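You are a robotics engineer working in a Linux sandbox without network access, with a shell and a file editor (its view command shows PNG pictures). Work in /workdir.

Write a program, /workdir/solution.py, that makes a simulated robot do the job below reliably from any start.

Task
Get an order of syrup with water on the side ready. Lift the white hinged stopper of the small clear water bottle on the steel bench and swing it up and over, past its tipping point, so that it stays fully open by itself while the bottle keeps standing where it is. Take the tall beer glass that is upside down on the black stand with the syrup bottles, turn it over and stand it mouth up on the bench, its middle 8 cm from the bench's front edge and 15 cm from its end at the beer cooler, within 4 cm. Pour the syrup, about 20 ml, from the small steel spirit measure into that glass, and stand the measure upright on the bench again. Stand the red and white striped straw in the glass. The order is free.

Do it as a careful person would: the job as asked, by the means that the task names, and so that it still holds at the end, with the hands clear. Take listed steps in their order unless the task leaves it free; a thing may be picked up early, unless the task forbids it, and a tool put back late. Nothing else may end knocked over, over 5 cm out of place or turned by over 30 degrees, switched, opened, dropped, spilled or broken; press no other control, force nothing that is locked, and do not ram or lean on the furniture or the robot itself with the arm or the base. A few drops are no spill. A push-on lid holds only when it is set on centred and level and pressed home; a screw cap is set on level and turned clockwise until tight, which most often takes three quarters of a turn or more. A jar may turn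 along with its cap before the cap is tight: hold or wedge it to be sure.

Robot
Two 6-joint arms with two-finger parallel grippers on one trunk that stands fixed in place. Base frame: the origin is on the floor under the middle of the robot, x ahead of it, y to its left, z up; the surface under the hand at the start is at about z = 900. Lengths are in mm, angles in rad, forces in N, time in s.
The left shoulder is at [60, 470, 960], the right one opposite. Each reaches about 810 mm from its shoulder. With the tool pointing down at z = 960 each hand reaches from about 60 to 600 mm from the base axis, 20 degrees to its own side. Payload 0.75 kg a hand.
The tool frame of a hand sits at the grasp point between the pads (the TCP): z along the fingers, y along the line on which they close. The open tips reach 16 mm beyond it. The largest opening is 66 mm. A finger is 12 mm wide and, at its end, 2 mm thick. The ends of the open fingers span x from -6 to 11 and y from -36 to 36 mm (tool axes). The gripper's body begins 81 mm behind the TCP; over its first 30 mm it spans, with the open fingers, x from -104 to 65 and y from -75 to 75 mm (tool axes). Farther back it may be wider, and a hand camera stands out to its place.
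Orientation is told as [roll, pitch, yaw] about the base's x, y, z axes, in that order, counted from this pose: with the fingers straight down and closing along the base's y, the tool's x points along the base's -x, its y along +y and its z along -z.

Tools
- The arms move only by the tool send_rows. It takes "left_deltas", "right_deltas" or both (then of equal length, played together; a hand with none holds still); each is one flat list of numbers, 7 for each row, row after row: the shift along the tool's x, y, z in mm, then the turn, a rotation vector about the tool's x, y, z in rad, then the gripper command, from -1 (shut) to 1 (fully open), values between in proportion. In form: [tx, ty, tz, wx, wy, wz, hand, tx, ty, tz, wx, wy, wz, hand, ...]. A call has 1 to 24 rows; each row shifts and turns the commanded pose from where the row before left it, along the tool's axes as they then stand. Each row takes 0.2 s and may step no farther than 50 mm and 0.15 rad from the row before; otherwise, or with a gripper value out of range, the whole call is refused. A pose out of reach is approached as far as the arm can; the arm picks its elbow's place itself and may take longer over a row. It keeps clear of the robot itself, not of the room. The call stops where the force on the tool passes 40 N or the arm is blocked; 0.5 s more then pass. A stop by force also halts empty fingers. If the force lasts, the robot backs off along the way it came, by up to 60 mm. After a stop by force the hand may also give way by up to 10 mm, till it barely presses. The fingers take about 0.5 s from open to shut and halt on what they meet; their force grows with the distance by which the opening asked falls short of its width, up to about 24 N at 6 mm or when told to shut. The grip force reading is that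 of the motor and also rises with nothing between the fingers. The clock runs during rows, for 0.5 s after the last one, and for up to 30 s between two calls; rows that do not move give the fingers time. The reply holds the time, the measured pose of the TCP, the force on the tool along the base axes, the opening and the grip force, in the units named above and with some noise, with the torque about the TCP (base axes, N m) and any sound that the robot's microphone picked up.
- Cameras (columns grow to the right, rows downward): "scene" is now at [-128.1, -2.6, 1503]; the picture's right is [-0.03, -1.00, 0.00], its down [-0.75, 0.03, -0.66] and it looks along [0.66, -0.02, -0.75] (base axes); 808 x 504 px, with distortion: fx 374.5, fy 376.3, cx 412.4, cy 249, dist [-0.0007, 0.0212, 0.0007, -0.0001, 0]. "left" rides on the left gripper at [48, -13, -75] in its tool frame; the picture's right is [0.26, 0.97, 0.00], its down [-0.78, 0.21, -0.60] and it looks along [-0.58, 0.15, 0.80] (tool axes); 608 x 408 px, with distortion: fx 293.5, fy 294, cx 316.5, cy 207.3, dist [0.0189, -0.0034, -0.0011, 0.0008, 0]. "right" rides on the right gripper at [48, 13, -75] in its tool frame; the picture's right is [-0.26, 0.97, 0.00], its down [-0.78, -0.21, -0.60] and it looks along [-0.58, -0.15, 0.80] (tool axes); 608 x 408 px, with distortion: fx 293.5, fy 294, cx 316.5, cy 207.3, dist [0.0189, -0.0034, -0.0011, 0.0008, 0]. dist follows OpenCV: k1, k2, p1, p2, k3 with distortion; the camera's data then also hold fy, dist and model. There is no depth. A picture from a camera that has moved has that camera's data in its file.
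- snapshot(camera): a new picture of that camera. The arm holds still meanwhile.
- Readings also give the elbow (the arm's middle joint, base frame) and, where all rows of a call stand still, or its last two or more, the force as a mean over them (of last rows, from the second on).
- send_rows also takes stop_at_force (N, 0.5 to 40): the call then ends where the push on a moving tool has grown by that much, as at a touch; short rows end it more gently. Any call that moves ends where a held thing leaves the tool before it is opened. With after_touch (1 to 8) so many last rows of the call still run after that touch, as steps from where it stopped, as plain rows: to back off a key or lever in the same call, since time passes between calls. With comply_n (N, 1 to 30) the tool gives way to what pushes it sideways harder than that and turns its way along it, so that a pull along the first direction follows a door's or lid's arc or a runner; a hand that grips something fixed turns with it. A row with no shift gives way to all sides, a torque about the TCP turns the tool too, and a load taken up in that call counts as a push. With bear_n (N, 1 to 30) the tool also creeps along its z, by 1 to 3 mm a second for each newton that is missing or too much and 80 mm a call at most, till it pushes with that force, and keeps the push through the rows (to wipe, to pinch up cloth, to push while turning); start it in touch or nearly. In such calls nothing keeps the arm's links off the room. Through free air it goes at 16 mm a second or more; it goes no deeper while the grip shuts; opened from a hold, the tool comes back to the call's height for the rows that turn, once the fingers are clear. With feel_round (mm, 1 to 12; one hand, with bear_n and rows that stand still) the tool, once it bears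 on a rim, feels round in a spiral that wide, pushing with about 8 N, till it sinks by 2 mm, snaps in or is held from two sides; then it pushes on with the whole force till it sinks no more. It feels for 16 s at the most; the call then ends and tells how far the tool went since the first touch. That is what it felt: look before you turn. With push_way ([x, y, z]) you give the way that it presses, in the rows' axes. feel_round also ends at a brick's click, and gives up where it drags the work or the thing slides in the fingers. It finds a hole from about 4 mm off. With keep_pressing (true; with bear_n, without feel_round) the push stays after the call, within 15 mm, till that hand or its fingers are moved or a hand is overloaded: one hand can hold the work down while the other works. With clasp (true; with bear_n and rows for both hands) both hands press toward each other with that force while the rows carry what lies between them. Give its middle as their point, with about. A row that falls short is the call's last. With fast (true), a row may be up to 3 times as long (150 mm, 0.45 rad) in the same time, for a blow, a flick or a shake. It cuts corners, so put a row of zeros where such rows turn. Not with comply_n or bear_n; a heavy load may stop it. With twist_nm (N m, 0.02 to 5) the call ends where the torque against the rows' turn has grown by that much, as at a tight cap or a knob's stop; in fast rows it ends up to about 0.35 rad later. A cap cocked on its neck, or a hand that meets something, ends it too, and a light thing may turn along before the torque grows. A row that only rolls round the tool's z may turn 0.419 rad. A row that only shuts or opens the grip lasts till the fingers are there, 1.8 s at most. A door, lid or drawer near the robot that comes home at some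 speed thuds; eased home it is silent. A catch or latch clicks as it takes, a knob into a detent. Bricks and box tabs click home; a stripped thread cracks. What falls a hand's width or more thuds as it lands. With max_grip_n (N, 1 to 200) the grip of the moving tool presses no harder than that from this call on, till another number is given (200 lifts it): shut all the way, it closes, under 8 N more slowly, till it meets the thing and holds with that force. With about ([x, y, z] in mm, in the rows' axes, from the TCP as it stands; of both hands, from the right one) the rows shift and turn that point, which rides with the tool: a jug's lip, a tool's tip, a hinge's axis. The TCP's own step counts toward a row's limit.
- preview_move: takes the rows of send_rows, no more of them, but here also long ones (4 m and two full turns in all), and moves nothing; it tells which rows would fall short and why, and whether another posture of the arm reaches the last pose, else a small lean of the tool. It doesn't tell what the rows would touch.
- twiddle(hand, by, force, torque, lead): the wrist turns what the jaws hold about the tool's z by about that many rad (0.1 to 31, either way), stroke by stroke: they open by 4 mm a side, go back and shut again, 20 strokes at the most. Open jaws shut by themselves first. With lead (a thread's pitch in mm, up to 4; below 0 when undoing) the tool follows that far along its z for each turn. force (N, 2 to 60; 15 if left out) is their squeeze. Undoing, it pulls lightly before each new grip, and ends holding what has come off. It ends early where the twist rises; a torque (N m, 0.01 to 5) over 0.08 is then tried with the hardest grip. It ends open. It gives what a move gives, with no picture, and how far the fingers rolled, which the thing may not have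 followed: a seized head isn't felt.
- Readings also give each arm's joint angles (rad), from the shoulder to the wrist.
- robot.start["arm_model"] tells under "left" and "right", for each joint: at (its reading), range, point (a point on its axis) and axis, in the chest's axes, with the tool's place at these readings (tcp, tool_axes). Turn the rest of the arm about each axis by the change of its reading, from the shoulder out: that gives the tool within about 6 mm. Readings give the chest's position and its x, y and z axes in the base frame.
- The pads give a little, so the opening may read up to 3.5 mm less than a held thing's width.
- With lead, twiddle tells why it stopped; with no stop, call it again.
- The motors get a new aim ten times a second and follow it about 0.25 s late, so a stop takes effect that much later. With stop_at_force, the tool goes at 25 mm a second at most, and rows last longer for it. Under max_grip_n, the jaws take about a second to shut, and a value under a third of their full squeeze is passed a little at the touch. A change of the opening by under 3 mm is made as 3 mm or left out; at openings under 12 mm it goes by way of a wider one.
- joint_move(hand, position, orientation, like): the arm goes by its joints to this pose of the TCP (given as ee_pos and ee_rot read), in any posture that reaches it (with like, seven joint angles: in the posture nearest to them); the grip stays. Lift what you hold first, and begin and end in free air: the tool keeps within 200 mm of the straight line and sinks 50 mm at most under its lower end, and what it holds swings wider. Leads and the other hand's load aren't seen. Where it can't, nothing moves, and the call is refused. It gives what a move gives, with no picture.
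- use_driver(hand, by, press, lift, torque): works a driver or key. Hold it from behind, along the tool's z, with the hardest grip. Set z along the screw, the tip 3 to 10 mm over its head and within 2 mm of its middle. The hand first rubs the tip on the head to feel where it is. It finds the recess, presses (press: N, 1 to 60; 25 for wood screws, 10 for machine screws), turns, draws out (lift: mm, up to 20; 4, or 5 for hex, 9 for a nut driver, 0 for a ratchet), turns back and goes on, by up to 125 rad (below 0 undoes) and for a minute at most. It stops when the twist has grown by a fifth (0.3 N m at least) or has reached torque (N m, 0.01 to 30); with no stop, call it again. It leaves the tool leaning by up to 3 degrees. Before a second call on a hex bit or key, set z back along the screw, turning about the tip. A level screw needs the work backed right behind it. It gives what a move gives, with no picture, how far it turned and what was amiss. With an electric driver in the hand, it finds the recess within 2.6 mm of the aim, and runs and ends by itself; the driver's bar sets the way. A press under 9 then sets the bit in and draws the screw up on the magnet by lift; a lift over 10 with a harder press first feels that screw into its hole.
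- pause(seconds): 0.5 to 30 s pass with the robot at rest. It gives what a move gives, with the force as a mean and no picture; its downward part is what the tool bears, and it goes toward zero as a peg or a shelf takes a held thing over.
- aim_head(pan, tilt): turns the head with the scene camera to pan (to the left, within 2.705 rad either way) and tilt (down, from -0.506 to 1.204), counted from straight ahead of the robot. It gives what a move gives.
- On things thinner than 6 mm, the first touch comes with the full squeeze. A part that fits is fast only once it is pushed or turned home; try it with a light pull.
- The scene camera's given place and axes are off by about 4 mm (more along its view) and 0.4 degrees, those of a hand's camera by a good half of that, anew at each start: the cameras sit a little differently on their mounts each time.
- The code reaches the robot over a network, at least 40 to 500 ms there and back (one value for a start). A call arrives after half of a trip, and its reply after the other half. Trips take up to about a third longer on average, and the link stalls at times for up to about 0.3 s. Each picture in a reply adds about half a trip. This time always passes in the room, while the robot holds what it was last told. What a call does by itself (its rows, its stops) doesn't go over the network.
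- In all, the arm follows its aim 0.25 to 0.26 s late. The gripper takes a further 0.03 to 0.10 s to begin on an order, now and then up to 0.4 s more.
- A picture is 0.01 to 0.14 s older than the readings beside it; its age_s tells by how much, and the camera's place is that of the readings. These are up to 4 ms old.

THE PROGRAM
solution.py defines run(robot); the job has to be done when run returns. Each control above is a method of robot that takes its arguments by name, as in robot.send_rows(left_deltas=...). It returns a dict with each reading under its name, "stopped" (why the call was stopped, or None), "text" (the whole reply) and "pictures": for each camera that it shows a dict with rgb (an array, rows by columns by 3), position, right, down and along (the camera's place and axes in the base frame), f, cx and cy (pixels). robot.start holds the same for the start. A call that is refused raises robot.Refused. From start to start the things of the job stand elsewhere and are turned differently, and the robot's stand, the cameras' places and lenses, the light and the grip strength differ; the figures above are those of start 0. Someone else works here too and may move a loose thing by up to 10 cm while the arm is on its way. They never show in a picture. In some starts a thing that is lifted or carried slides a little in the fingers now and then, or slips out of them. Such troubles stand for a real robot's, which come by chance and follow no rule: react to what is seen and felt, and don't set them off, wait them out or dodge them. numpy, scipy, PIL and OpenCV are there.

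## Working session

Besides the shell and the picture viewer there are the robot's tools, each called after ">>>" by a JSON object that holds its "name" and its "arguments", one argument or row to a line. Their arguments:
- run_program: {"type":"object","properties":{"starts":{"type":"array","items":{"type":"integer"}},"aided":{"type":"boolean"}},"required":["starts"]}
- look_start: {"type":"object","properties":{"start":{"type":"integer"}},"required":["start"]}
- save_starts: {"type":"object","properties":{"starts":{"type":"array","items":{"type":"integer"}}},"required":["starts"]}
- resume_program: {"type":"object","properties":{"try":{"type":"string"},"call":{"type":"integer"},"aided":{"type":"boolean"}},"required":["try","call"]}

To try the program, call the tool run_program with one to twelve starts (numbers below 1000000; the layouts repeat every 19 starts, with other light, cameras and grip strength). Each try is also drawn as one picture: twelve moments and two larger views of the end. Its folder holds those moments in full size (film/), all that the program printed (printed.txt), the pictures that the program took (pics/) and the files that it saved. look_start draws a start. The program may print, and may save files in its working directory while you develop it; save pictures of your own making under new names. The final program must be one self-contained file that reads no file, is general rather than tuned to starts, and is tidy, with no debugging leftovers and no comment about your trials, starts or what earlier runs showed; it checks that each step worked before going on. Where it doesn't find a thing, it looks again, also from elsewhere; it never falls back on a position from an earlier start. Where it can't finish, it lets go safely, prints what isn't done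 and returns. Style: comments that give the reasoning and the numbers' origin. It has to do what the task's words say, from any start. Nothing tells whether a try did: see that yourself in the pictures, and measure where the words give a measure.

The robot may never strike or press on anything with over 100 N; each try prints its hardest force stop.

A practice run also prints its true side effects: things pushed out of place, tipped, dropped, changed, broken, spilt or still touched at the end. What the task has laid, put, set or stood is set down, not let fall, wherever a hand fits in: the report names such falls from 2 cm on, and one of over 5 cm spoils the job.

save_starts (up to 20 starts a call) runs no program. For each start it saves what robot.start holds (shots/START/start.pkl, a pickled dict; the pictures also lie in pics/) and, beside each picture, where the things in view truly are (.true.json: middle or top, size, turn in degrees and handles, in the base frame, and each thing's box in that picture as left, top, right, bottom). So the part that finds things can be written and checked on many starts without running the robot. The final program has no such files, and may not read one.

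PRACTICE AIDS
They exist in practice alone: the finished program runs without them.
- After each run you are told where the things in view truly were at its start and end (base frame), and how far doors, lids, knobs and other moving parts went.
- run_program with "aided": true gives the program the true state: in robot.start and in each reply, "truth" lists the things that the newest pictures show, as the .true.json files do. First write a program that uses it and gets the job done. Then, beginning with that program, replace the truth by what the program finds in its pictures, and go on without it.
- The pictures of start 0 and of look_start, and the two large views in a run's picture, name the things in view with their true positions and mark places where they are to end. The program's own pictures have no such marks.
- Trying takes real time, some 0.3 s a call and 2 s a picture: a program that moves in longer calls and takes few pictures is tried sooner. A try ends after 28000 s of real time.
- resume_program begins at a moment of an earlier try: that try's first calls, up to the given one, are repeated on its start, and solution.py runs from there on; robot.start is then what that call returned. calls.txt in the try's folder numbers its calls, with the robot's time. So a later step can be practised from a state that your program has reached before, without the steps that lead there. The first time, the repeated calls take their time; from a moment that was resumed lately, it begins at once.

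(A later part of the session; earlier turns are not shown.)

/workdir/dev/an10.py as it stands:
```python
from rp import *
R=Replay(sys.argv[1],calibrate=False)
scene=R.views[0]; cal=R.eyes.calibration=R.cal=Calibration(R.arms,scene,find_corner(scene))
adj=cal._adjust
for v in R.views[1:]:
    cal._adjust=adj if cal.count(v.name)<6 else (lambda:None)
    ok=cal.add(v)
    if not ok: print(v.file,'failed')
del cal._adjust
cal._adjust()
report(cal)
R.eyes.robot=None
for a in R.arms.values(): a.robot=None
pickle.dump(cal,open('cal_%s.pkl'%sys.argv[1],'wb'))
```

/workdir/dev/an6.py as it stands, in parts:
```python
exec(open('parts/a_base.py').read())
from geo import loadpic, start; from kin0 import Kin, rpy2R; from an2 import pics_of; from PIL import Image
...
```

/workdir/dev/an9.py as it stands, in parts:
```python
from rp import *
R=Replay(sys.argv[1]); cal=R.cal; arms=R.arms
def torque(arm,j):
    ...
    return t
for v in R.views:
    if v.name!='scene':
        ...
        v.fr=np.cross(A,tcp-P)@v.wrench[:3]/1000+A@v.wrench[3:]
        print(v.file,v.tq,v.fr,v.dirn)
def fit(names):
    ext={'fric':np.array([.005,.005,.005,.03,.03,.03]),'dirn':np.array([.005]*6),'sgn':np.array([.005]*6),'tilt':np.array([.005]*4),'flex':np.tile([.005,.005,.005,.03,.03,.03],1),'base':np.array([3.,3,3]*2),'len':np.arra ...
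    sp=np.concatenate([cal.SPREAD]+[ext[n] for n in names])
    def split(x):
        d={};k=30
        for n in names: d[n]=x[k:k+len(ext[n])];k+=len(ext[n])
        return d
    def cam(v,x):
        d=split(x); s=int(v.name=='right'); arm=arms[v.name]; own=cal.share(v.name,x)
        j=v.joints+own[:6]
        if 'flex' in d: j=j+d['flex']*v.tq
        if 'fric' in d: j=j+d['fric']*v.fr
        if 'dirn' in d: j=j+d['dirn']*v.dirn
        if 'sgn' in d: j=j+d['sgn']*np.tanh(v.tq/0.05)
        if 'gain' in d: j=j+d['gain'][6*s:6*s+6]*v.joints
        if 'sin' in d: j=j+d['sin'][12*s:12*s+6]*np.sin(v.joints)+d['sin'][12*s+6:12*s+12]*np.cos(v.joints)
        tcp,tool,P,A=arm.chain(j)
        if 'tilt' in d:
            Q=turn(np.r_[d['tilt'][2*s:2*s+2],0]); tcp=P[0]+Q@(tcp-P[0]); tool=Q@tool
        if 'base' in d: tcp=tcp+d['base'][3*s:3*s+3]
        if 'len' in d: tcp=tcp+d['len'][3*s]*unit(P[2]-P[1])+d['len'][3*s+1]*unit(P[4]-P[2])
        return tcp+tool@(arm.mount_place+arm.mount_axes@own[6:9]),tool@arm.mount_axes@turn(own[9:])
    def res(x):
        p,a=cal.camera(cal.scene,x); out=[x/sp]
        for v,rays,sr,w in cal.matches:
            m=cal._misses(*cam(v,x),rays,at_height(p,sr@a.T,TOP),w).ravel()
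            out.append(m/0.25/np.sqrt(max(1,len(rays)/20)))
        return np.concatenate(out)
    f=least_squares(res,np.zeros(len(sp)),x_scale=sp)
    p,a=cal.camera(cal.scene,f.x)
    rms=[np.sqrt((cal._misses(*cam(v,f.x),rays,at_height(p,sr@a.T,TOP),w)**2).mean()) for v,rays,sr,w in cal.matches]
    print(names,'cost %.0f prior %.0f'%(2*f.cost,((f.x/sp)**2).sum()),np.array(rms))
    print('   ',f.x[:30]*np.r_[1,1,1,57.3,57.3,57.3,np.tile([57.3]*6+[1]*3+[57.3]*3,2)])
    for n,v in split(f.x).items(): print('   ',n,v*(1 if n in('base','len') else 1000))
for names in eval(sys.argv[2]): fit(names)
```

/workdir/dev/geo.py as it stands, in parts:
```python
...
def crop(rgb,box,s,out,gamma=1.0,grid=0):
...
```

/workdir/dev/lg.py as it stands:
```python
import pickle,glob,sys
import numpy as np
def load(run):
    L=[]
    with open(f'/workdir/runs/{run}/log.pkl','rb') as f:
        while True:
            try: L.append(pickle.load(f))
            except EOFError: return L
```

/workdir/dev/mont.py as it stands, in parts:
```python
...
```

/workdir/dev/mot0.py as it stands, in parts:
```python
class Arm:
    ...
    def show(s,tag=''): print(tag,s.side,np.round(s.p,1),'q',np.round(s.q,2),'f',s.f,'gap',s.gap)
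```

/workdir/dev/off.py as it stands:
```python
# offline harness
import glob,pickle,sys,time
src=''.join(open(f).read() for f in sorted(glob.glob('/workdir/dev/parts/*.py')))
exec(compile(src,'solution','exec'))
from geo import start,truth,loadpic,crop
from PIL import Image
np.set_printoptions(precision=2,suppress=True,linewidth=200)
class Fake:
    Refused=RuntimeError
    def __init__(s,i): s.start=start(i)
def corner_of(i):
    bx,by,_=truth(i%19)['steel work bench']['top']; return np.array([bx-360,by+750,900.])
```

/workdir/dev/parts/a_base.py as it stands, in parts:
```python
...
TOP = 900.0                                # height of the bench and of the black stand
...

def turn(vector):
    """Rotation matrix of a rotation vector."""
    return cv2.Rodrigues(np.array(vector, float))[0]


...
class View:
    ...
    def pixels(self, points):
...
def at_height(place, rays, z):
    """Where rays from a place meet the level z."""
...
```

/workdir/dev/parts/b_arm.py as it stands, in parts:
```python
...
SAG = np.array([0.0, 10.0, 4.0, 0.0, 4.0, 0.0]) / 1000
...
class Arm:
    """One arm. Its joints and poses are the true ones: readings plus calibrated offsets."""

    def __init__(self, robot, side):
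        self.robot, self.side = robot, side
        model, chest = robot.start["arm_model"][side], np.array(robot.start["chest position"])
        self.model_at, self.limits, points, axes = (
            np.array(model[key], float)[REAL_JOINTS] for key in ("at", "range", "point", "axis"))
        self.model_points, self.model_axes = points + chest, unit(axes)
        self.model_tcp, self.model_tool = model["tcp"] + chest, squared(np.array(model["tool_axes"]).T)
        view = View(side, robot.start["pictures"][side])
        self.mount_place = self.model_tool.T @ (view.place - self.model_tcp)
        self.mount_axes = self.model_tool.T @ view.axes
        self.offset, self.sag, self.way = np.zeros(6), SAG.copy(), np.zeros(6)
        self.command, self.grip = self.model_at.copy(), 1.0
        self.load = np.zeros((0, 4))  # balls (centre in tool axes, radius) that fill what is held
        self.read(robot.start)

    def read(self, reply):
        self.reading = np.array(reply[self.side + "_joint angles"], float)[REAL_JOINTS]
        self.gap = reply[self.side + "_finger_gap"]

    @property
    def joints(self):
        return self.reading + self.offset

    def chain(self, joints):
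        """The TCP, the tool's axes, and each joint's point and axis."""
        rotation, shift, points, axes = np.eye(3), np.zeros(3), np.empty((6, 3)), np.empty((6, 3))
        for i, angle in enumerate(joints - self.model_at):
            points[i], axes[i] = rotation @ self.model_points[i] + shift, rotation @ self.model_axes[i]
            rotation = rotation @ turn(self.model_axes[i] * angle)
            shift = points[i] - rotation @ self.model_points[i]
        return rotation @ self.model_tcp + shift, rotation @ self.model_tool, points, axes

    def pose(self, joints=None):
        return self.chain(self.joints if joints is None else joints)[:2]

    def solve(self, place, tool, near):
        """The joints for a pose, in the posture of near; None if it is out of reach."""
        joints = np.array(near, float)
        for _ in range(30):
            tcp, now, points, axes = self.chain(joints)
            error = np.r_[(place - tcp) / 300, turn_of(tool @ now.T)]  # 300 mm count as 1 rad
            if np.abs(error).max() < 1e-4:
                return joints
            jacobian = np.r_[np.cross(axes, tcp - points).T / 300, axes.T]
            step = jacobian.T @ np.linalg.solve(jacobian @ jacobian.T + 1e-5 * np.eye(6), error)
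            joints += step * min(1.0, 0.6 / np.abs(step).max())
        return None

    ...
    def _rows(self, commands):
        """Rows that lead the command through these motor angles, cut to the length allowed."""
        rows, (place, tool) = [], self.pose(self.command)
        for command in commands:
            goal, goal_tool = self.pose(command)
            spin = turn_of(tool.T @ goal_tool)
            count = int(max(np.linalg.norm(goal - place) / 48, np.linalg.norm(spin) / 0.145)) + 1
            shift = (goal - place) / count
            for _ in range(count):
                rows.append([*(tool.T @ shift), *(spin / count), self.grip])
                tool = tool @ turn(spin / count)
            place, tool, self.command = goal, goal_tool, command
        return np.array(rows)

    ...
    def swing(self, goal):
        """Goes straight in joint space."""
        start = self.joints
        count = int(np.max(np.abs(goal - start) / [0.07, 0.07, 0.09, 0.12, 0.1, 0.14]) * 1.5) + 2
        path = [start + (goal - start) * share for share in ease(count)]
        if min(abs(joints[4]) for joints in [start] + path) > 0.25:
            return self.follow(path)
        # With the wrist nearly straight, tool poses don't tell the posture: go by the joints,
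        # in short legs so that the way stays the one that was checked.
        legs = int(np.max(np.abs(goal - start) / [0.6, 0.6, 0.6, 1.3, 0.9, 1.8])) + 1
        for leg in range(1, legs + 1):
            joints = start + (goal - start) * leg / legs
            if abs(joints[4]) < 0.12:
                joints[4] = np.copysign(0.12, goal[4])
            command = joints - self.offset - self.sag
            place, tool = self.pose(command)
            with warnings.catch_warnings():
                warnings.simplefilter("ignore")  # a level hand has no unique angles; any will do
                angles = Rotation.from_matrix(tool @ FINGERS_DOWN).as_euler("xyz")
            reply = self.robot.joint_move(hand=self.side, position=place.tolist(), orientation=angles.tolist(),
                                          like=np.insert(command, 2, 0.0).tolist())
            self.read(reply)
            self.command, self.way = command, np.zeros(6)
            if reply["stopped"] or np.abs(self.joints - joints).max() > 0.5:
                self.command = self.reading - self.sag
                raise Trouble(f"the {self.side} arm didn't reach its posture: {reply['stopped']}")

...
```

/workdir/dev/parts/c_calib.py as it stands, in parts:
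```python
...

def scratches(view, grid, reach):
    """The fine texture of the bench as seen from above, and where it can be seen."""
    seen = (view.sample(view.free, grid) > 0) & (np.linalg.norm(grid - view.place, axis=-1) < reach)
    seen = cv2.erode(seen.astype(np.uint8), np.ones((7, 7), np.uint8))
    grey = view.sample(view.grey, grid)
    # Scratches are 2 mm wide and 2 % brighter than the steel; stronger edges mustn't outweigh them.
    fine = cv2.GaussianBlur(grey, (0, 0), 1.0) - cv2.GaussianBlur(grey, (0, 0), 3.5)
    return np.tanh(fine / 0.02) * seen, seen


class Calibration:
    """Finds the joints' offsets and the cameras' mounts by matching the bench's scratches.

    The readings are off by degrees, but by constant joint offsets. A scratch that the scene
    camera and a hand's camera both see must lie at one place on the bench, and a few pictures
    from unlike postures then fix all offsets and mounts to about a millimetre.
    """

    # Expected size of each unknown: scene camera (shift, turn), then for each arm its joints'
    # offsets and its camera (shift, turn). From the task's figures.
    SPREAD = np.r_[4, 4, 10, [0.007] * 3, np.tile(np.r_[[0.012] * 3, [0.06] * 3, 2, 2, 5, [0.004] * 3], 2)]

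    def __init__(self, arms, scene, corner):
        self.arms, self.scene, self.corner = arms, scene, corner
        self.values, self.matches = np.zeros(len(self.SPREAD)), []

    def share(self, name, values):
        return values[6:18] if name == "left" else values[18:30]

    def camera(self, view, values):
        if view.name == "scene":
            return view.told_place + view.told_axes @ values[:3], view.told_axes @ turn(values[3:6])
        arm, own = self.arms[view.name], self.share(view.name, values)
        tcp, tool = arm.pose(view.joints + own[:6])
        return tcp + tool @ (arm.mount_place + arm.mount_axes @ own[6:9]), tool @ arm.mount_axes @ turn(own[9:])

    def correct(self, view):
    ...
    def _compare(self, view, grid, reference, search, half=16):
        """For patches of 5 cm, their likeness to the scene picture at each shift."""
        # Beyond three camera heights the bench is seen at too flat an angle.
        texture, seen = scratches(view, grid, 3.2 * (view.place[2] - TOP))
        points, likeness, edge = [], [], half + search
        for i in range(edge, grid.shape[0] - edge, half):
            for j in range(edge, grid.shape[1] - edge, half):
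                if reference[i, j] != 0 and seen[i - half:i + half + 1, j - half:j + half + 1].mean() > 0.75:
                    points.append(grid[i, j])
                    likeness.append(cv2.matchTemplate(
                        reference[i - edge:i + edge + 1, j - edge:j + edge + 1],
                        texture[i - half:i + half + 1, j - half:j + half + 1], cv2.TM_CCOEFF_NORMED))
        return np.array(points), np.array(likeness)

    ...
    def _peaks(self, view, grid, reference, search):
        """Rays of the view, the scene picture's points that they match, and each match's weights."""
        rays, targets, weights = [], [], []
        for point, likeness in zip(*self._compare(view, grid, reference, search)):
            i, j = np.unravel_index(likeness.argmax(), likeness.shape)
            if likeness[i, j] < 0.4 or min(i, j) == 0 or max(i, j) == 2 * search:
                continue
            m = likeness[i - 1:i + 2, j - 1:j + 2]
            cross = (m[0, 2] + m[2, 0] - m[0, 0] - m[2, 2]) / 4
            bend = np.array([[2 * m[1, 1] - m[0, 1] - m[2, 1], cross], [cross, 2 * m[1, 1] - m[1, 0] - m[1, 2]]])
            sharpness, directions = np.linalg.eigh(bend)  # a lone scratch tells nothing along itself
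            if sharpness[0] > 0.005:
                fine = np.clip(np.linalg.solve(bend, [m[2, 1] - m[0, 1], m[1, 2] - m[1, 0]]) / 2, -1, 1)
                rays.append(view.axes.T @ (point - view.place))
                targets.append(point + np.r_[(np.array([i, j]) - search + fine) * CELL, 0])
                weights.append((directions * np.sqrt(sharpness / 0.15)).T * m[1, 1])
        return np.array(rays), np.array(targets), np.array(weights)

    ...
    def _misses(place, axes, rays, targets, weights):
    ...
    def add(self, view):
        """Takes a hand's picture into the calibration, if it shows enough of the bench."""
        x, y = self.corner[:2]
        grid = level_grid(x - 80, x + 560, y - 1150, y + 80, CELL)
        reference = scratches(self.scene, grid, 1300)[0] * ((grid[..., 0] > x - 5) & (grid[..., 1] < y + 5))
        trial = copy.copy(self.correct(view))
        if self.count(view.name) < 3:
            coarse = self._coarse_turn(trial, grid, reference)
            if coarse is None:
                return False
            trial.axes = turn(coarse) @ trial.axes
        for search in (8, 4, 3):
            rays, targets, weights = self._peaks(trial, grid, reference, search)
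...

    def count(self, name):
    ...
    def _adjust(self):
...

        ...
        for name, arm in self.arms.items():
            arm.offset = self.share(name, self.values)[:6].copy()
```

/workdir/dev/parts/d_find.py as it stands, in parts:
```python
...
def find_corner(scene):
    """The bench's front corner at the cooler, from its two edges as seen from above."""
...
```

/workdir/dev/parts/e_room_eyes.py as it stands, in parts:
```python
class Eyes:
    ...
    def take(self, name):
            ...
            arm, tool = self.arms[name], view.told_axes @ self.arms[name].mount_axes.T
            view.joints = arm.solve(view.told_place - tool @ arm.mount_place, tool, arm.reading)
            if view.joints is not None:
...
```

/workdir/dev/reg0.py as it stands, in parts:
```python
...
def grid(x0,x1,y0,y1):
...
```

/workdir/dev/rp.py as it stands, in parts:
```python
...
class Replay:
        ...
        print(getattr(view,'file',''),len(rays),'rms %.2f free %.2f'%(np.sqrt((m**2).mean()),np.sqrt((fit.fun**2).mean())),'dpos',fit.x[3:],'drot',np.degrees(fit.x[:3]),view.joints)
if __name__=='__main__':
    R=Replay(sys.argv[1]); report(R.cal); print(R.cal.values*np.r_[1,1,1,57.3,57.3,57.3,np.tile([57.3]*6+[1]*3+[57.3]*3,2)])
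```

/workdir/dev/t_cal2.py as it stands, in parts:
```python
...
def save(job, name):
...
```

```bash
cd /workdir/dev; python3 - <<'EOF'
s=open('an9.py').read()
s=s.replace("R=Replay(sys.argv[1]); cal=R.cal; arms=R.arms","cal=pickle.load(open('cal_%s.pkl'%sys.argv[1],'rb')); arms=cal.arms\ncal.matches=[(m[0],m[1][::3],m[2][::3],m[3][::3]) for m in cal.matches if m[0].file[:3] not in('037','118','201')]")
s=s.replace("for v in R.views:","for v,*_ in cal.matches:").replace("        print(v.file,v.tq,v.fr,v.dirn)\n","")
s=s.replace("ext={","ext={'intr':np.array([3.,3,3,3,.01,.01]),'hintr':np.array([.01,.01,.01,.01]*2),")
s=s.replace("""        p,a=cal.camera(cal.scene,x); out=[x/sp]
        for v,rays,sr,w in cal.matches:
            m=cal._misses(*cam(v,x),rays,at_height(p,sr@a.T,TOP),w).ravel()""","""        out=[x/sp]
        for v,rays,sr,w in cal.matches:
            m=miss(x,v,rays,sr,w).ravel()""")
s=s.replace("    def res(x):","""    def miss(x,v,rays,sr,w):
        d=split(x); p,a=cal.camera(cal.scene,x)
        if 'intr' in d:
            k=d['intr']; n=sr[:,:2]/sr[:,2:]; r=(n*n).sum(1)[:,None]; n=n*(1+k[:2]/374+k[4]*r+k[5]*r*r)+k[2:4]/374; sr=np.c_[n,np.ones(len(n))]
        if 'hintr' in d:
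            k=d['hintr'][4*(v.name=='right'):][:4]; n=rays[:,:2]/rays[:,2:]; r=(n*n).sum(1)[:,None]; n=n*(1+k[0]+k[3]*r)+k[1:3]; rays=np.c_[n,np.ones(len(n))]
        return cal._misses(*cam(v,x),rays,at_height(p,sr@a.T,TOP),w)
    def res(x):""")
s=s.replace("rms=[np.sqrt((cal._misses(*cam(v,f.x),rays,at_height(p,sr@a.T,TOP),w)**2).mean()) for v,rays,sr,w in cal.matches]","rms=np.percentile([np.sqrt((miss(f.x,*m)**2).mean()) for m in cal.matches],[10,50,90,100])")
s=s.replace("f=least_squares(res,np.zeros(len(sp)),x_scale=sp)","f=least_squares(res,np.r_[cal.values,np.zeros(len(sp)-30)],x_scale=sp,max_nfev=6)")
open('an11.py','w').write(s)
EOF
time python3 an11.py 010 "[[],['flex'],['base'],['tilt'],['intr'],['hintr'],['dirn'],['fric'],['sgn'],['gain'],['len'],['flex','tilt'],['flex','base'],['flex','base','tilt']]"
```

```text
[] cost 7676 prior 9 [0.31 0.43 0.56 0.81]
    [ 2.06  1.41  1.53  0.2   0.29 -0.31 -0.19 -0.06 -0.33  0.64 -0.14  1.33 -0.82 -1.33 -1.09 -0.27  0.16  0.12 -0.98 -0.09  0.23  2.43 -0.9   3.06  0.34  0.56 -3.01 -0.1  -0.05 -0.02]
['flex'] cost 6896 prior 9 [0.32 0.4  0.51 0.75]
    [ 2.17  1.54  1.78  0.17  0.28 -0.3  -0.15 -0.19 -0.56  0.66 -0.13  1.35 -0.77 -1.51 -0.51 -0.25  0.15  0.11 -0.92 -0.22  0.02  2.44 -0.89  3.1   0.46  0.4  -2.67 -0.1  -0.06 -0.04]
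    flex [ 0.    0.15  1.42  2.88  0.89 -3.48]
['base'] cost 5776 prior 9 [0.28 0.36 0.49 0.78]
    [ 0.9   0.83  0.33  0.14  0.26 -0.4  -0.21 -0.19 -0.33  0.66 -0.14  1.36 -0.8  -1.25 -1.01 -0.25  0.15  0.11 -0.75 -0.05  0.13  2.43 -0.87  3.13  0.59  0.39 -3.   -0.11 -0.06 -0.03]
    base [-0.45  1.58 -1.27  0.71 -1.04  0.09]
['tilt'] cost 5252 prior 9 [0.27 0.35 0.45 0.71]
    [ 1.72 -1.06  1.52 -0.    0.28 -0.33 -0.19 -0.23 -0.28  0.62 -0.13  1.26 -0.53 -1.16 -0.94 -0.26  0.14  0.1  -0.92 -0.01  0.2   2.42 -0.88  3.04  0.23  0.67 -3.06 -0.1  -0.03 -0.01]
    tilt [-0.65  5.04  1.33  0.37]
['intr'] cost 6923 prior 15 [0.3  0.39 0.53 0.75]
    [ 2.88 -1.3   4.24  0.31 -0.26 -0.3  -0.19 -0.04 -0.35  0.64 -0.14  1.33 -0.93 -1.34 -1.14 -0.27  0.17  0.13 -0.98 -0.06  0.21  2.43 -0.88  3.07  0.39  0.47 -3.12 -0.12 -0.05 -0.02]
    intr [1131.6  2324.11 3331.11 1899.77   16.55   -4.04]
['hintr'] cost 7362 prior 9 [0.3  0.42 0.55 0.79]
    [ 1.87  1.53  1.62  0.21  0.3  -0.31 -0.19 -0.04 -0.34  0.64 -0.13  1.34 -0.78 -1.48 -0.13 -0.27  0.18  0.13 -0.98 -0.07  0.21  2.42 -0.89  3.07  0.15  0.22 -2.89  0.05 -0.06 -0.03]
    hintr [ 2.18 -0.54  0.41  0.37 -0.18  0.85  3.83  0.15]
['dirn'] cost 7149 prior 9 [0.31 0.4  0.51 0.72]
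    [ 2.07  1.38  1.67  0.19  0.29 -0.3  -0.17 -0.06 -0.33  0.64 -0.14  1.33 -0.66 -1.33 -1.04 -0.26  0.14  0.11 -0.96 -0.11  0.25  2.43 -0.89  3.08  0.4   0.55 -2.93 -0.1  -0.05 -0.02]
    dirn [-0.14  0.14  0.01 -0.36 -0.02 -0.13]
['fric'] cost 7472 prior 9 [0.3  0.42 0.55 0.72]
    [ 2.03  1.34  1.45  0.19  0.29 -0.31 -0.19 -0.05 -0.34  0.64 -0.14  1.33 -0.79 -1.36 -1.14 -0.27  0.15  0.12 -0.98 -0.08  0.23  2.43 -0.89  3.06  0.36  0.56 -3.06 -0.1  -0.05 -0.02]
    fric [ 0.21 -0.17  0.07 -0.07 -0.07  0.69]
['sgn'] cost 7371 prior 10 [0.31 0.42 0.51 0.83]
    [ 2.    1.39  1.61  0.18  0.3  -0.31 -0.17 -0.09 -0.3   0.64 -0.14  1.34 -0.73 -1.42 -0.75 -0.26  0.14  0.11 -0.96 -0.12  0.27  2.43 -0.89  3.07  0.31  0.53 -2.99 -0.11 -0.05 -0.02]
    sgn [ 0.   -0.18 -0.09  0.38 -0.1   4.71]
['gain'] cost 6781 prior 10 [0.31 0.4  0.51 0.69]
    [ 2.41  1.66  1.02  0.19  0.25 -0.3  -0.26 -0.15 -0.36  0.65 -0.14  1.35 -0.69 -1.4  -0.91 -0.26  0.14  0.11 -0.93 -0.22  0.47  2.42 -0.89  3.07  0.61  0.56 -2.99 -0.09 -0.07 -0.05]
    gain [ 1.75  1.36  0.95 -0.25  0.48 -0.07  0.06  0.61 -1.04 -0.41 -0.71  0.63]
['len'] cost 6279 prior 10 [0.29 0.38 0.5  0.79]
    [ 2.06  1.83  1.75  0.17  0.28 -0.31 -0.12 -0.2  -0.25  0.65 -0.14  1.37 -0.94 -1.07 -1.14 -0.25  0.16  0.12 -0.87 -0.08  0.15  2.43 -0.87  3.12  0.57  0.76 -3.2  -0.11 -0.06 -0.03]
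    len [-1.26 -0.1   0.   -1.19 -0.97  0.  ]
['flex', 'tilt'] cost 4625 prior 9 [0.25 0.32 0.43 0.65]
    [ 1.68 -1.04  1.49 -0.03  0.26 -0.34 -0.17 -0.33 -0.34  0.63 -0.12  1.27 -0.64 -1.25 -0.73 -0.25  0.14  0.11 -0.84 -0.07  0.09  2.42 -0.88  3.08  0.36  0.46 -2.49 -0.09 -0.04 -0.02]
    flex [ 0.    0.37  0.75  2.98  1.94 -2.16]
    tilt [-2.    4.49  2.5  -0.9 ]
['flex', 'base'] cost 5639 prior 10 [0.27 0.36 0.47 0.71]
    [ 0.97  0.66 -0.11  0.16  0.25 -0.42 -0.23 -0.1  -0.61  0.65 -0.13  1.36 -0.88 -1.31 -0.95 -0.25  0.15  0.12 -0.74  0.03 -0.13  2.42 -0.87  3.12  0.61  0.3  -2.98 -0.11 -0.06 -0.04]
    flex [-0.   -0.16  1.03 -0.56 -0.44  2.89]
    base [-0.6   2.06 -1.15  0.82 -1.5   0.29]
['flex', 'base', 'tilt'] cost 3849 prior 11 [0.23 0.29 0.39 0.61]
    [ 1.87 -1.53 -0.89 -0.02  0.22 -0.32 -0.13 -0.15 -0.57  0.63 -0.13  1.29 -0.68 -1.41 -1.04 -0.26  0.14  0.11 -0.82  0.08 -0.11  2.42 -0.86  3.08  0.36  0.49 -2.89 -0.1  -0.03 -0.01]
    flex [-0.   -0.07  0.93 -0.2   0.18 -2.13]
    base [-0.3   2.26  0.95 -0.36 -1.27 -0.39]
    tilt [-0.17  5.95  2.07 -1.07]
real	0m18.285s
user	0m23.842s
sys	0m0.152s
```

```bash
cd /workdir/dev; python3 - <<'EOF'
s=open('an11.py').read()
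s=s.replace("ext={","ext={'ax':np.array([.006]*36),'sh':np.array([1.5]*36),")
s=s.replace("        if 'tilt' in d:","""        for i in range(5,-1,-1):
            if 'ax' in d:
                w=d['ax'][18*s+3*i:][:3]; Rl=linkrot(arm,j,i); w=Rl@w; w=w-A[i]*(w@A[i]); Q=turn(w); tcp=P[i]+Q@(tcp-P[i]); tool=Q@tool
            if 'sh' in d: tcp=tcp+linkrot(arm,j,i)@d['sh'][18*s+3*i:][:3]
        if 'tilt' in d:""")
s=s.replace("def fit(names):","""def linkrot(arm,j,i):
    R=np.eye(3)
    for k in range(i): R=R@turn(arm.model_axes[k]*(j[k]-arm.model_at[k]))
    return R
def fit(names):""")
s=s.replace("n in('base','len')","n in('base','len','sh')")
open('an11.py','w').write(s)
EOF
time python3 an11.py 010 "[['ax'],['sh'],['ax','sh'],['ax','flex'],['ax','sh','flex'],['ax','sh','flex','dirn','sgn'],['ax','sh','flex','intr','hintr'],['sin']]"
```

```text
['ax'] cost 4499 prior 12 [0.26 0.31 0.41 0.5 ]
    [ 2.32 -0.14  1.51  0.05  0.26 -0.3  -0.1  -0.22 -0.3   0.56 -0.03  1.28 -0.66 -1.09 -0.94 -0.25  0.15  0.11 -0.66  0.03  0.42  2.3  -0.45  3.03  0.32  1.06 -3.19 -0.06 -0.04 -0.01]
    ax [-0.1   4.61  0.   -0.61 -0.    0.42 -0.42 -0.    0.06 -0.1   0.26  0.29 -0.13 -0.    0.04 -0.17 -2.02  0.    1.73 -1.31 -0.    0.93  0.   -2.9   1.04  0.    0.76  0.72 -3.34 -2.17  0.45 -0.   -0.12
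 -0.48 -9.28  0.01]
['sh'] cost 4927 prior 82 [0.26 0.33 0.42 0.57]
    [ 0.97  4.96  9.73  0.12  0.33 -0.36 -0.13 -0.24 -0.28  0.69 -0.17  1.36 -0.98  0.45 -1.76 -0.25  0.16  0.13 -0.83  0.01  0.1   2.43 -0.94  3.12  0.66  1.93 -3.48 -0.08 -0.06 -0.04]
    sh [ 0.01 -6.22 -0.9   0.77  0.28 -0.9   0.75  0.28 -5.07 -2.49  0.28 -0.94 -2.51  0.02 -0.87 -0.36  0.01  0.28  0.32  6.39 -0.23  0.23  0.13 -0.23  0.58  0.13 -4.73 -2.25  0.13 -0.98 -2.25 -0.14 -0.98
 -0.67 -0.14  0.9 ]
['ax', 'sh'] cost 3378 prior 44 [0.22 0.28 0.33 0.49]
    [ 2.5   2.01  6.32 -0.02  0.23 -0.31 -0.07 -0.21 -0.24  0.59 -0.13  1.3  -0.78 -0.09 -1.74 -0.27  0.16  0.12 -0.61  0.09  0.11  2.36 -0.87  3.08  0.4   1.72 -3.3  -0.07 -0.03 -0.01]
    ax [-0.07  5.43  0.   -0.03 -0.    0.32 -0.71 -0.   -0.16 -0.15 -1.35  0.44 -0.05 -0.   -0.17 -0.5  -0.26  0.    2.57 -1.86  0.    0.41 -0.   -2.64  0.29  0.    0.68  0.6   0.57 -1.79  0.44 -0.   -0.03
 -0.14 -0.78  0.  ]
    sh [-0.08 -3.95  0.25  0.67  0.1   0.25  0.52  0.09 -3.5  -1.87  0.1  -0.72 -1.9   0.12 -0.64 -0.14  0.13  0.09  0.15  4.31 -0.59 -0.19  0.02 -0.6   0.53  0.02 -3.87 -1.58  0.02 -0.5  -1.57 -0.08 -0.54
 -0.38 -0.08  0.82]
['ax', 'flex'] cost 4022 prior 11 [0.24 0.31 0.41 0.51]
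    [ 1.97 -0.3   1.39  0.01  0.25 -0.31 -0.11 -0.32 -0.08  0.56 -0.03  1.29 -0.7  -1.17 -0.94 -0.26  0.15  0.12 -0.62 -0.04  0.59  2.32 -0.62  3.08  0.37  0.95 -2.83 -0.05 -0.03 -0.01]
    ax [-1.11  4.26  0.   -0.84 -0.    0.5  -0.44 -0.   -0.44 -0.05 -0.49  0.15 -0.08  0.    0.01 -0.17 -1.97  0.    2.98 -2.37  0.    0.51  0.   -2.69  0.97  0.    0.91  0.72 -3.99 -2.16  0.42 -0.    0.02
 -0.5  -5.77  0.01]
    flex [-0.    0.35 -0.49  2.06  2.57 -5.98]
['ax', 'sh', 'flex'] cost 3308 prior 43 [0.22 0.28 0.33 0.46]
    [ 2.61  1.9   6.22 -0.02  0.23 -0.3  -0.06 -0.24 -0.4   0.59 -0.13  1.3  -0.83 -0.17 -1.68 -0.27  0.16  0.12 -0.61  0.08 -0.02  2.36 -0.87  3.08  0.4   1.53 -3.04 -0.07 -0.03 -0.01]
    ax [ 0.3   5.61 -0.   -0.23 -0.    0.26 -0.65 -0.   -0.07 -0.18 -1.64  0.55 -0.03  0.   -0.24 -0.59 -0.19  0.    2.75 -1.87 -0.    0.48 -0.   -2.66  0.3  -0.    0.66  0.63 -0.31 -1.89  0.42 -0.    0.03
 -0.23 -0.71  0.  ]
    sh [-0.07 -3.82  0.34  0.72  0.12  0.34  0.63  0.11 -3.53 -1.91  0.11 -0.6  -1.9   0.15 -0.61 -0.1   0.16  0.06  0.12  4.2  -0.45 -0.26  0.01 -0.47  0.63  0.02 -3.81 -1.53  0.02 -0.59 -1.65 -0.07 -0.23
 -0.33 -0.08  0.75]
    flex [-0.   -0.    0.91  0.21  0.84 -6.45]
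['ax', 'sh', 'flex', 'dirn', 'sgn'] cost 3115 prior 39 [0.22 0.28 0.32 0.42]
    [ 2.6   1.63  6.04 -0.02  0.22 -0.31 -0.04 -0.21 -0.35  0.56 -0.13  1.29 -0.71 -0.14 -1.69 -0.26  0.15  0.11 -0.61  0.1  -0.01  2.36 -0.86  3.08  0.41  1.49 -3.06 -0.08 -0.03 -0.01]
    ax [-0.16  5.71  0.   -0.31 -0.    0.19 -0.92 -0.    0.03 -0.34 -1.4   1.02 -0.01  0.   -0.27 -0.33 -0.22  0.    2.55 -1.9   0.    0.36  0.   -2.66  0.22  0.    0.66  0.54  0.45 -1.62  0.45 -0.   -0.05
 -0.08 -0.76  0.  ]
    sh [-0.11 -3.54  0.29  0.5   0.1   0.29  0.59  0.11 -3.34 -1.7   0.11 -0.53 -1.67  0.12 -0.61 -0.11  0.12  0.07  0.14  3.91 -0.53 -0.15 -0.03 -0.54  0.62 -0.03 -3.73 -1.56 -0.02 -0.36 -1.54 -0.03 -0.42
 -0.35 -0.03  0.72]
    flex [-0.   -0.1   0.85  0.02  1.11 -3.74]
    dirn [-0.2   0.07 -0.03 -0.21  0.01 -0.15]
    sgn [ 0.    0.28 -1.07 -0.06 -0.2  -2.08]
['ax', 'sh', 'flex', 'intr', 'hintr'] cost 3243 prior 42 [0.21 0.28 0.33 0.45]
    [ 2.7   0.87  5.59  0.04  0.26 -0.3  -0.05 -0.25 -0.36  0.6  -0.13  1.29 -0.93 -0.23 -2.11 -0.25  0.14  0.11 -0.59  0.08  0.03  2.35 -0.87  3.09  0.34  1.45 -2.99 -0.04 -0.04 -0.02]
    ax [-0.03  5.47  0.   -0.17 -0.    0.23 -0.7  -0.   -0.17 -0.21 -1.51  0.65 -0.05 -0.   -0.19 -0.54 -0.24  0.    3.17 -2.11  0.    0.48 -0.   -2.59  0.47 -0.    0.64  0.66 -0.31 -2.    0.42 -0.    0.03
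 -0.33 -0.76  0.  ]
    sh [-0.11 -3.76  0.36  0.56  0.14  0.35  0.58  0.15 -3.53 -1.79  0.15 -0.58 -1.81  0.14 -0.57 -0.14  0.14  0.07  0.08  4.13 -0.39 -0.21  0.01 -0.4   0.59  0.01 -3.85 -1.5   0.01 -0.65 -1.65 -0.06 -0.23
 -0.36 -0.06  0.7 ]
    flex [ -0.     0.03   0.69   1.01   1.79 -10.71]
    intr [ -88.27  217.95 -288.42  913.3    -2.11    0.68]
    hintr [-1.51  0.67  0.3   0.21 -0.23  0.32  0.69 -0.15]
['sin'] cost 6166 prior 9 [0.29 0.38 0.49 0.62]
    [ 2.02  1.55  1.61  0.18  0.23 -0.36 -0.27 -0.18 -0.23  0.66 -0.15  1.35 -0.55 -1.51 -0.63 -0.26  0.13  0.1  -0.84  0.17  0.37  2.45 -0.88  3.07  0.56  0.71 -3.01 -0.08 -0.06 -0.04]
    sin [ 1.99  1.76  1.06 -1.3   0.62 -0.05 -0.66 -1.24 -0.41  0.1   0.37  0.27 -1.63 -0.06 -0.16  0.46 -3.02  0.43  0.87 -5.33  2.58 -0.7   0.53 -0.15]
real	1m17.851s
user	1m23.021s
sys	0m0.220s
```

```bash
cd /workdir/dev; python3 an9.py 009 "[['tilt'],['base','tilt'],['base','tilt','flex']]" | grep -v png; python3 an11.py 010 "[['base','tilt']]"
```

```text
['tilt'] cost 1279 prior 31 [0.41 0.67 0.47 0.28 0.33 0.41 0.55 0.26 0.31 0.39 0.23 0.3 ]
    [-2.92 -1.45 -6.56  0.52  0.34 -0.1   1.53  0.38 -1.03 -3.25 -0.98 -1.22  3.36 -3.28  1.79 -0.32 -0.22 -0.2   0.56  0.03 -0.37 -3.56  1.45 -1.76 -1.18 -0.78  6.05  0.07  0.05  0.04]
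    tilt [ 7.79 -3.01 -8.15  0.46]
['base', 'tilt'] cost 1114 prior 31 [0.41 0.64 0.4  0.25 0.29 0.39 0.55 0.24 0.25 0.28 0.25 0.3 ]
    [-1.85 -3.24 -7.39  0.4   0.24 -0.17  1.39  0.4  -1.01 -3.26 -1.   -1.25  3.58 -3.29  1.67 -0.31 -0.23 -0.21  0.61 -0.   -0.29 -3.58  1.37 -1.79 -0.79 -0.71  5.95  0.12 -0.   -0.  ]
    base [-1.21 -0.68  1.82  0.47 -0.43  1.49]
    tilt [ 8.26 -0.47 -8.26  2.86]
['base', 'tilt', 'flex'] cost 817 prior 27 [0.33 0.52 0.35 0.28 0.33 0.32 0.42 0.19 0.24 0.26 0.23 0.23]
    [-1.53 -0.98 -2.05  0.4   0.21 -0.2   1.39  0.03 -0.91 -3.24 -0.97 -1.23  2.96 -3.14  2.91 -0.25 -0.15 -0.14  0.65 -0.17 -0.53 -3.59  1.39 -1.8  -0.98 -1.53  6.97  0.1   0.02  0.02]
    base [-0.99 -4.07  0.02  0.81  3.18  0.23]
    tilt [ 1.62 -3.46 -5.52 -0.47]
    flex [ 0.    0.93  2.34  8.53 -4.13 -2.31]
['base', 'tilt'] cost 3932 prior 10 [0.23 0.29 0.39 0.69]
    [ 1.76 -1.37 -0.68 -0.03  0.22 -0.32 -0.13 -0.18 -0.34  0.63 -0.13  1.29 -0.64 -1.34 -1.11 -0.27  0.14  0.11 -0.81  0.05  0.11  2.43 -0.86  3.09  0.32  0.59 -2.99 -0.1  -0.03 -0.01]
    base [-0.31  1.95  0.7  -0.3  -1.02 -0.64]
    tilt [-0.6   5.64  2.16 -1.35]
```

```bash
cd /workdir/dev; cat > an12.py <<'EOF'
from off import *
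import lg
L=lg.load('010_start5'); rob=Fake(5); arms={s:Arm(rob,s) for s in('left','right')}
n=0
for a,b in zip(L,L[1:]):
    if b['name']=='snapshot' and b['kw']['camera']!='scene':
        s=b['kw']['camera']; arm=arms[s]; arm.read(a['r']); p=b['r']['pictures'][s]
        tcp,tool=arm.pose(); d=tcp+tool@arm.mount_place-p['position']
        n+=1; print(n,a['name'][:5],'%.1f'%np.linalg.norm(d),end=' | ')
EOF
python3 an12.py; python3 mont.py 010 '037_left,118_left,201_right,004_left' 2 608
```

```text
1 send_ 1.1 | 2 send_ 1.4 | 3 send_ 1.6 | 4 send_ 0.9 | 5 send_ 0.5 | 6 send_ 0.4 | 7 send_ 2.2 | 8 send_ 0.7 | 9 send_ 0.7 | 10 send_ 1.0 | 11 send_ 0.1 | 12 send_ 0.7 | 13 send_ 0.7 | 14 send_ 0.2 | 15 send_ 1.2 | 16 send_ 0.9 | 17 send_ 0.5 | 18 send_ 0.8 | 19 send_ 1.2 | 20 send_ 1.2 | 21 send_ 0.5 | 22 send_ 0.6 | 23 send_ 1.6 | 24 send_ 1.0 | 25 send_ 0.6 | 26 send_ 1.1 | 27 send_ 1.2 | 28 send_ 1.1 | 29 joint 1.6 | 30 send_ 1.1 | 31 send_ 1.3 | 32 send_ 0.5 | 33 send_ 0.7 | 34 send_ 1.4 | 35 send_ 0.7 | 36 send_ 0.8 | 37 send_ 1.8 | 38 send_ 1.3 | 39 send_ 1.0 | 40 send_ 1.0 | 41 send_ 1.0 | 42 send_ 0.4 | 43 send_ 0.5 | 44 send_ 1.1 | 45 send_ 1.1 | 46 send_ 1.2 | 47 send_ 0.8 | 48 send_ 0.8 | 49 send_ 0.7 | 50 send_ 0.5 | 51 send_ 0.3 | 52 send_ 0.5 | 53 send_ 0.3 | 54 send_ 1.1 | 55 send_ 0.3 | 56 send_ 0.9 | 57 send_ 1.5 | 58 send_ 0.8 | 59 send_ 0.4 | 60 send_ 1.4 | 61 send_ 1.1 | 62 send_ 0.7 | 63 send_ 0.7 | 64 send_ 0.9 | 65 send_ 0.5 | 66 joint 1.1 | ['037_left.png', '118_left.png', '201_right.png', '004_left.png']
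```

View /workdir/pics/a.png

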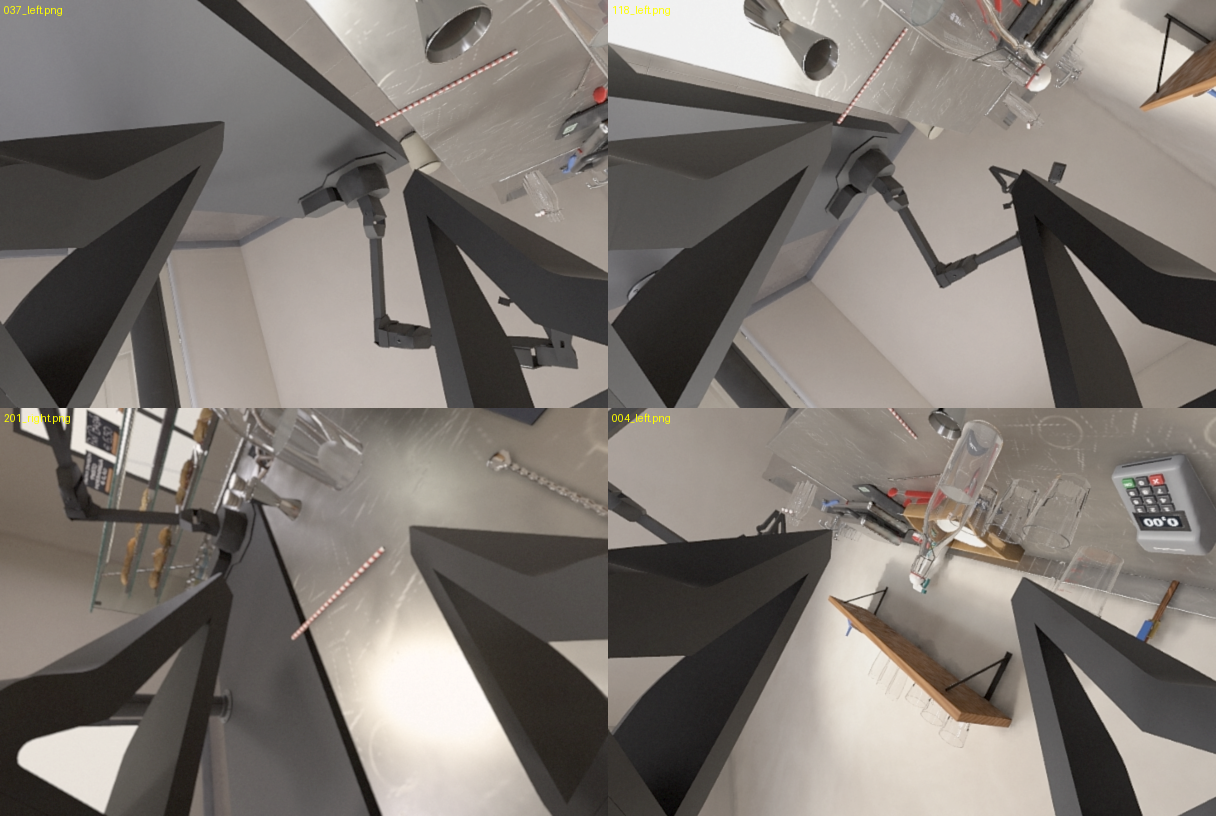

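```bash
cd /workdir/dev; python3 - <<'EOF'
s=open('parts/b_arm.py').read()
s=s.replace('''    """One arm. Its joints and poses are the true ones: readings plus calibrated offsets."""''',
'''    """One arm. Its joints and poses are the true ones: the readings, corrected by errors.

    errors holds the six joints' offsets, the foot's shift (x, y, z) and lean (about x, y), and
    how far the second to fifth joint flex for each metre of the hand's lever.
    """''')
s=s.replace('''        self.offset, self.sag, self.way = np.zeros(6), SAG.copy(), np.zeros(6)
''','''        self.errors, self.sag, self.way = np.zeros(15), SAG.copy(), np.zeros(6)
''')
s=s.replace('''        self.read(robot.start)

''','''        self.read(robot.start)
        self.ideal = copy.copy(self)  # the arm as its controller takes it to be

''')
s=s.replace('''    @property
    def joints(self):
        return self.reading + self.offset

    def chain(self, joints):''','''    @property
    def offset(self):
        return self.errors[:6]

    @property
    def joints(self):
        return self.reading + self.offset

    def chain(self, joints, errors=None):''')
s=s.replace('''        return rotation @ self.model_tcp + shift, rotation @ self.model_tool, points, axes
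''','''        errors = self.errors if errors is None else errors
        tcp, tool = rotation @ self.model_tcp + shift, rotation @ self.model_tool
        arms = tcp - 100 * tool[:, 2] - points  # the hand's weight lies 100 behind the TCP
        spins = axes * (np.r_[0, errors[11:], 0] * (arms[:, 0] * axes[:, 1] - arms[:, 1] * axes[:, 0]) / 1000)[:, None]
        spins[0] = errors[9], errors[10], 0
        return tcp + errors[6:9] + cross(spins, tcp - points).sum(0), turn(spins.sum(0)) @ tool, points, axes
''')
s=s.replace("np.cross(axes, tcp - points)","cross(axes, tcp - points)")
s=s.replace("rows, (place, tool) = [], self.pose(self.command)","rows, (place, tool) = [], self.ideal.pose(self.command)")
s=s.replace("goal, goal_tool = self.pose(command)","goal, goal_tool = self.ideal.pose(command)")
s=s.replace("            place, tool = self.pose(command)","            place, tool = self.ideal.pose(command)")
open('parts/b_arm.py','w').write(s)
s=open('parts/a_base.py').read()
s=s.replace('''def turn(vector):''','''def cross(a, b):
    """Cross products along the last axis; several times faster than numpy's for short lists."""
    return a[..., [1, 2, 0]] * b[..., [2, 0, 1]] - a[..., [2, 0, 1]] * b[..., [1, 2, 0]]


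def turn(vector):''')
open('parts/a_base.py','w').write(s)
s=open('parts/c_calib.py').read()
s=s.replace('''    # Expected size of each unknown: scene camera (shift, turn), then for each arm its joints'
    # offsets and its camera (shift, turn). From the task's figures.
    SPREAD = np.r_[4, 4, 10, [0.007] * 3, np.tile(np.r_[[0.012] * 3, [0.06] * 3, 2, 2, 5, [0.004] * 3], 2)]
''','''    # Expected size of each unknown, from the task's figures: the scene camera's shift and turn,
    # then for each arm its errors and its camera's shift and turn.
    ARM_SPREAD = np.r_[[0.012] * 3, [0.06] * 3, [1.5] * 3, [0.006] * 2, [0.012, 0.02, 0.06, 0.06]]
    SPREAD = np.r_[4, 4, 10, [0.007] * 3, np.tile(np.r_[ARM_SPREAD, 2, 2, 5, [0.004] * 3], 2)]
''')
s=s.replace('return values[6:18] if name == "left" else values[18:30]','return values[6:27] if name == "left" else values[27:]')
s=s.replace('''        tcp, tool = arm.pose(view.joints + own[:6])
        return tcp + tool @ (arm.mount_place + arm.mount_axes @ own[6:9]), tool @ arm.mount_axes @ turn(own[9:])''','''        tcp, tool = arm.chain(view.joints + own[:6], own[:15])[:2]
        return tcp + tool @ (arm.mount_place + arm.mount_axes @ own[15:18]), tool @ arm.mount_axes @ turn(own[18:])''')
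s=s.replace("arm.offset = self.share(name, self.values)[:6].copy()","arm.errors = self.share(name, self.values)[:15].copy()")
s=s.replace("            cross = (m[0, 2]","            mixed = (m[0, 2]").replace("m[2, 1], cross], [cross, 2","m[2, 1], mixed], [mixed, 2")
s=s.replace('''def scratches(view, grid, reach):''','''def scratches(view, grid, reach, corner):''')
s=s.replace('''    seen = cv2.erode(seen.astype''','''    seen &= (grid[..., 0] > corner[0] + 6) & (grid[..., 1] < corner[1] - 2)  # the gleam of the edges wanders
    seen = cv2.erode(seen.astype''')
s=s.replace("scratches(view, grid, 3.2 * (view.place[2] - TOP))","scratches(view, grid, 3.2 * (view.place[2] - TOP), self.corner)")
s=s.replace("scratches(self.scene, grid, 1300)[0] * ((grid[..., 0] > x - 5) & (grid[..., 1] < y + 5))","scratches(self.scene, grid, 1300, self.corner)[0]")
open('parts/c_calib.py','w').write(s)
s=open('parts/e_room_eyes.py').read()
s=s.replace("arm.solve(view.told","arm.ideal.solve(view.told")
open('parts/e_room_eyes.py','w').write(s)
s=open('rp.py').read()
s=s.replace("print(R.cal.values*np.r_[1,1,1,57.3,57.3,57.3,np.tile([57.3]*6+[1]*3+[57.3]*3,2)])","show(R.cal)")
s=s.replace("if __name__","def show(cal):\n    v=cal.values*np.r_[1,1,1,57.3,57.3,57.3,np.tile([57.3]*6+[1]*3+[57.3]*6+[1]*3+[57.3]*3,2)]; print(v[:6]); print(v[6:27]); print(v[27:])\nif __name__")
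open('rp.py','w').write(s)
EOF
time python3 rp.py 009; python3 an10.py 010 | awk '{print $1,$2,$4,$6,$8,$9,$10,$11}' | column -c 200
```

```text
004_left.png 36 rms 0.30 free 0.28 dpos [-1.05  0.14  0.6 ] drot [ 0.06 -0.07  0.01] [ 0.47 -0.83  2.18  0.76  1.02 -0.65]
007_left.png 122 rms 0.54 free 0.25 dpos [-0.18  0.25  0.52] drot [-0.04  0.12 -0.08] [ 1.07 -0.78  2.28  0.2   0.8   1.15]
010_left.png 129 rms 0.31 free 0.24 dpos [ 0.38  0.37 -0.15] drot [-0.02  0.08  0.02] [0.3  0.04 1.43 0.91 1.54 0.46]
013_left.png 54 rms 0.26 free 0.22 dpos [-0.84  0.52  0.32] drot [-0.01 -0.04  0.12] [ 0.52  0.05  1.63  0.93  1.25 -1.12]
015_left.png 97 rms 0.28 free 0.24 dpos [-0.4   0.39  0.45] drot [0.01 0.03 0.07] [ 1.11  0.08  1.3  -0.01  1.54 -0.78]
019_left.png 88 rms 0.28 free 0.20 dpos [ 0.41 -1.02  0.62] drot [0.11 0.07 0.09] [ 1.13  0.07  1.26 -0.07  1.71  0.81]
023_left.png 214 rms 0.39 free 0.26 dpos [0.54 1.06 0.52] drot [ 0.03 -0.02 -0.13] [ 1.61 -0.21  2.01 -1.24  0.93 -1.27]
032_right.png 101 rms 0.19 free 0.19 dpos [ 0.22  0.01 -0.49] drot [ 0.04 -0.01  0.04] [-1.04 -0.66  2.44  1.03  1.6   2.08]
036_right.png 80 rms 0.21 free 0.20 dpos [-0.79  0.12 -0.53] drot [ 0.04 -0.09 -0.04] [-0.11 -0.    1.67  1.24  1.77  0.11]
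040_right.png 203 rms 0.24 free 0.23 dpos [0.38 0.41 0.43] drot [-0.    0.07 -0.05] [ 1.37 -0.21  1.78 -0.62  1.68  1.71]
044_right.png 70 rms 0.18 free 0.17 dpos [ 0.68 -0.2  -0.26] drot [0.05 0.04 0.06] [ 1.48 -0.56  2.29 -0.72  0.86 -0.14]
047_right.png 132 rms 0.23 free 0.21 dpos [ 0.1  -0.06 -0.06] drot [ 0.02 -0.   -0.03] [ 0.63 -0.22  1.67  0.06  1.56  0.15]
[-2.93 -0.78 -4.23  0.49  0.29 -0.18]
[ 1.42  0.05 -0.78 -3.24 -1.   -1.19 -0.33 -2.59  0.72  0.01 -0.31  1.01  0.81  3.24 -0.91  2.6  -3.11  3.04 -0.22 -0.11 -0.11]
[ 0.62 -0.02 -0.35 -3.61  1.38 -1.77  0.35  2.18  0.29 -0.48  0.23 -0.41  0.57 -0.48 -1.86 -0.85 -0.91  5.75  0.08 -0.03 -0.02]
real	0m9.316s
user	0m12.374s
sys	0m0.351s
bash: column: command not found
Traceback (most recent call last):
  File "/workdir/dev/an10.py", line 14, in <module>
    pickle.dump(cal,open('cal_%s.pkl'%sys.argv[1],'wb'))
    ~~~~~~~~~~~^^^^^^^^^^^^^^^^^^^^^^^^^^^^^^^^^^^^^^^^^
AttributeError: Can't get local object 'Replay.__init__.<locals>.<lambda>'
```

```bash
cd /workdir/dev; cat > an13.py <<'EOF'
from rp import *
ims=[]
for run in('009','010'):
    R=Replay(run,calibrate=False); scene=R.views[0]; cal=R.eyes.calibration=Calibration(R.arms,scene,find_corner(scene))
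    for v in R.views[1:]:
        if cal.count(v.name)<7: cal.add(v)
    show(cal)
    for side in('left','right'):
        v=[v for v in R.views if v.name==side][4]; cal.correct(v); arm=R.arms[side]; tcp,tool=arm.pose(v.joints+arm.offset)
        row=[]
        for s in(-1,1):
            P=np.array([[x,s*y,16] for x in(-6,11) for y in(33,36)]); uv=v.pixels(tcp+P@tool.T); c=uv.mean(0).astype(int)
            v0=copy.copy(v); v0.place,v0.axes=v.told_place,v.told_axes; t0,o0=arm.ideal.pose(v.joints); uv0=v0.pixels(t0+P@o0.T)
            im=crop(v.rgb,(c[0]-40,c[1]-35,c[0]+40,c[1]+45),4,None,0.6)
            for p in uv: cv2.circle(im,tuple(((p-c+[40,35]+.5)*4).astype(int)),2,(0,255,0),-1)
            for p in uv0: cv2.circle(im,tuple(((p-c+[40,35]+.5)*4).astype(int)),2,(255,0,0),-1)
            row.append(im)
        ims.append(np.hstack(row))
Image.fromarray(np.vstack([np.hstack(ims[:2]),np.hstack(ims[2:])])).save('../pics/a.png')
EOF
python3 an13.py
```

```text
[-2.86 -0.79 -4.24  0.49  0.28 -0.18]
[ 1.43  0.06 -0.79 -3.24 -0.99 -1.18 -0.32 -2.57  0.67  0.01 -0.31  0.98  0.81  3.24 -0.96  2.62 -3.09  3.08 -0.22 -0.11 -0.11]
[ 0.62 -0.02 -0.34 -3.61  1.38 -1.77  0.35  2.17  0.24 -0.48  0.23 -0.41  0.53 -0.52 -1.76 -0.86 -0.91  5.73  0.08 -0.03 -0.02]
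[ 2.34 -1.91 -1.02 -0.03  0.18 -0.35]
[-0.19 -0.24 -0.31  0.65 -0.15  1.26 -0.11  1.78  0.88  0.02  0.42  0.04 -0.13 -0.66  0.05 -0.44 -0.99 -1.55 -0.25  0.14  0.11]
[-0.82 -0.12  0.09  2.41 -0.93  3.06 -0.1  -1.47 -0.09  0.11 -0.11  0.42  0.21  0.18 -0.13  0.48  0.5  -2.75 -0.08 -0.04 -0.02]
```

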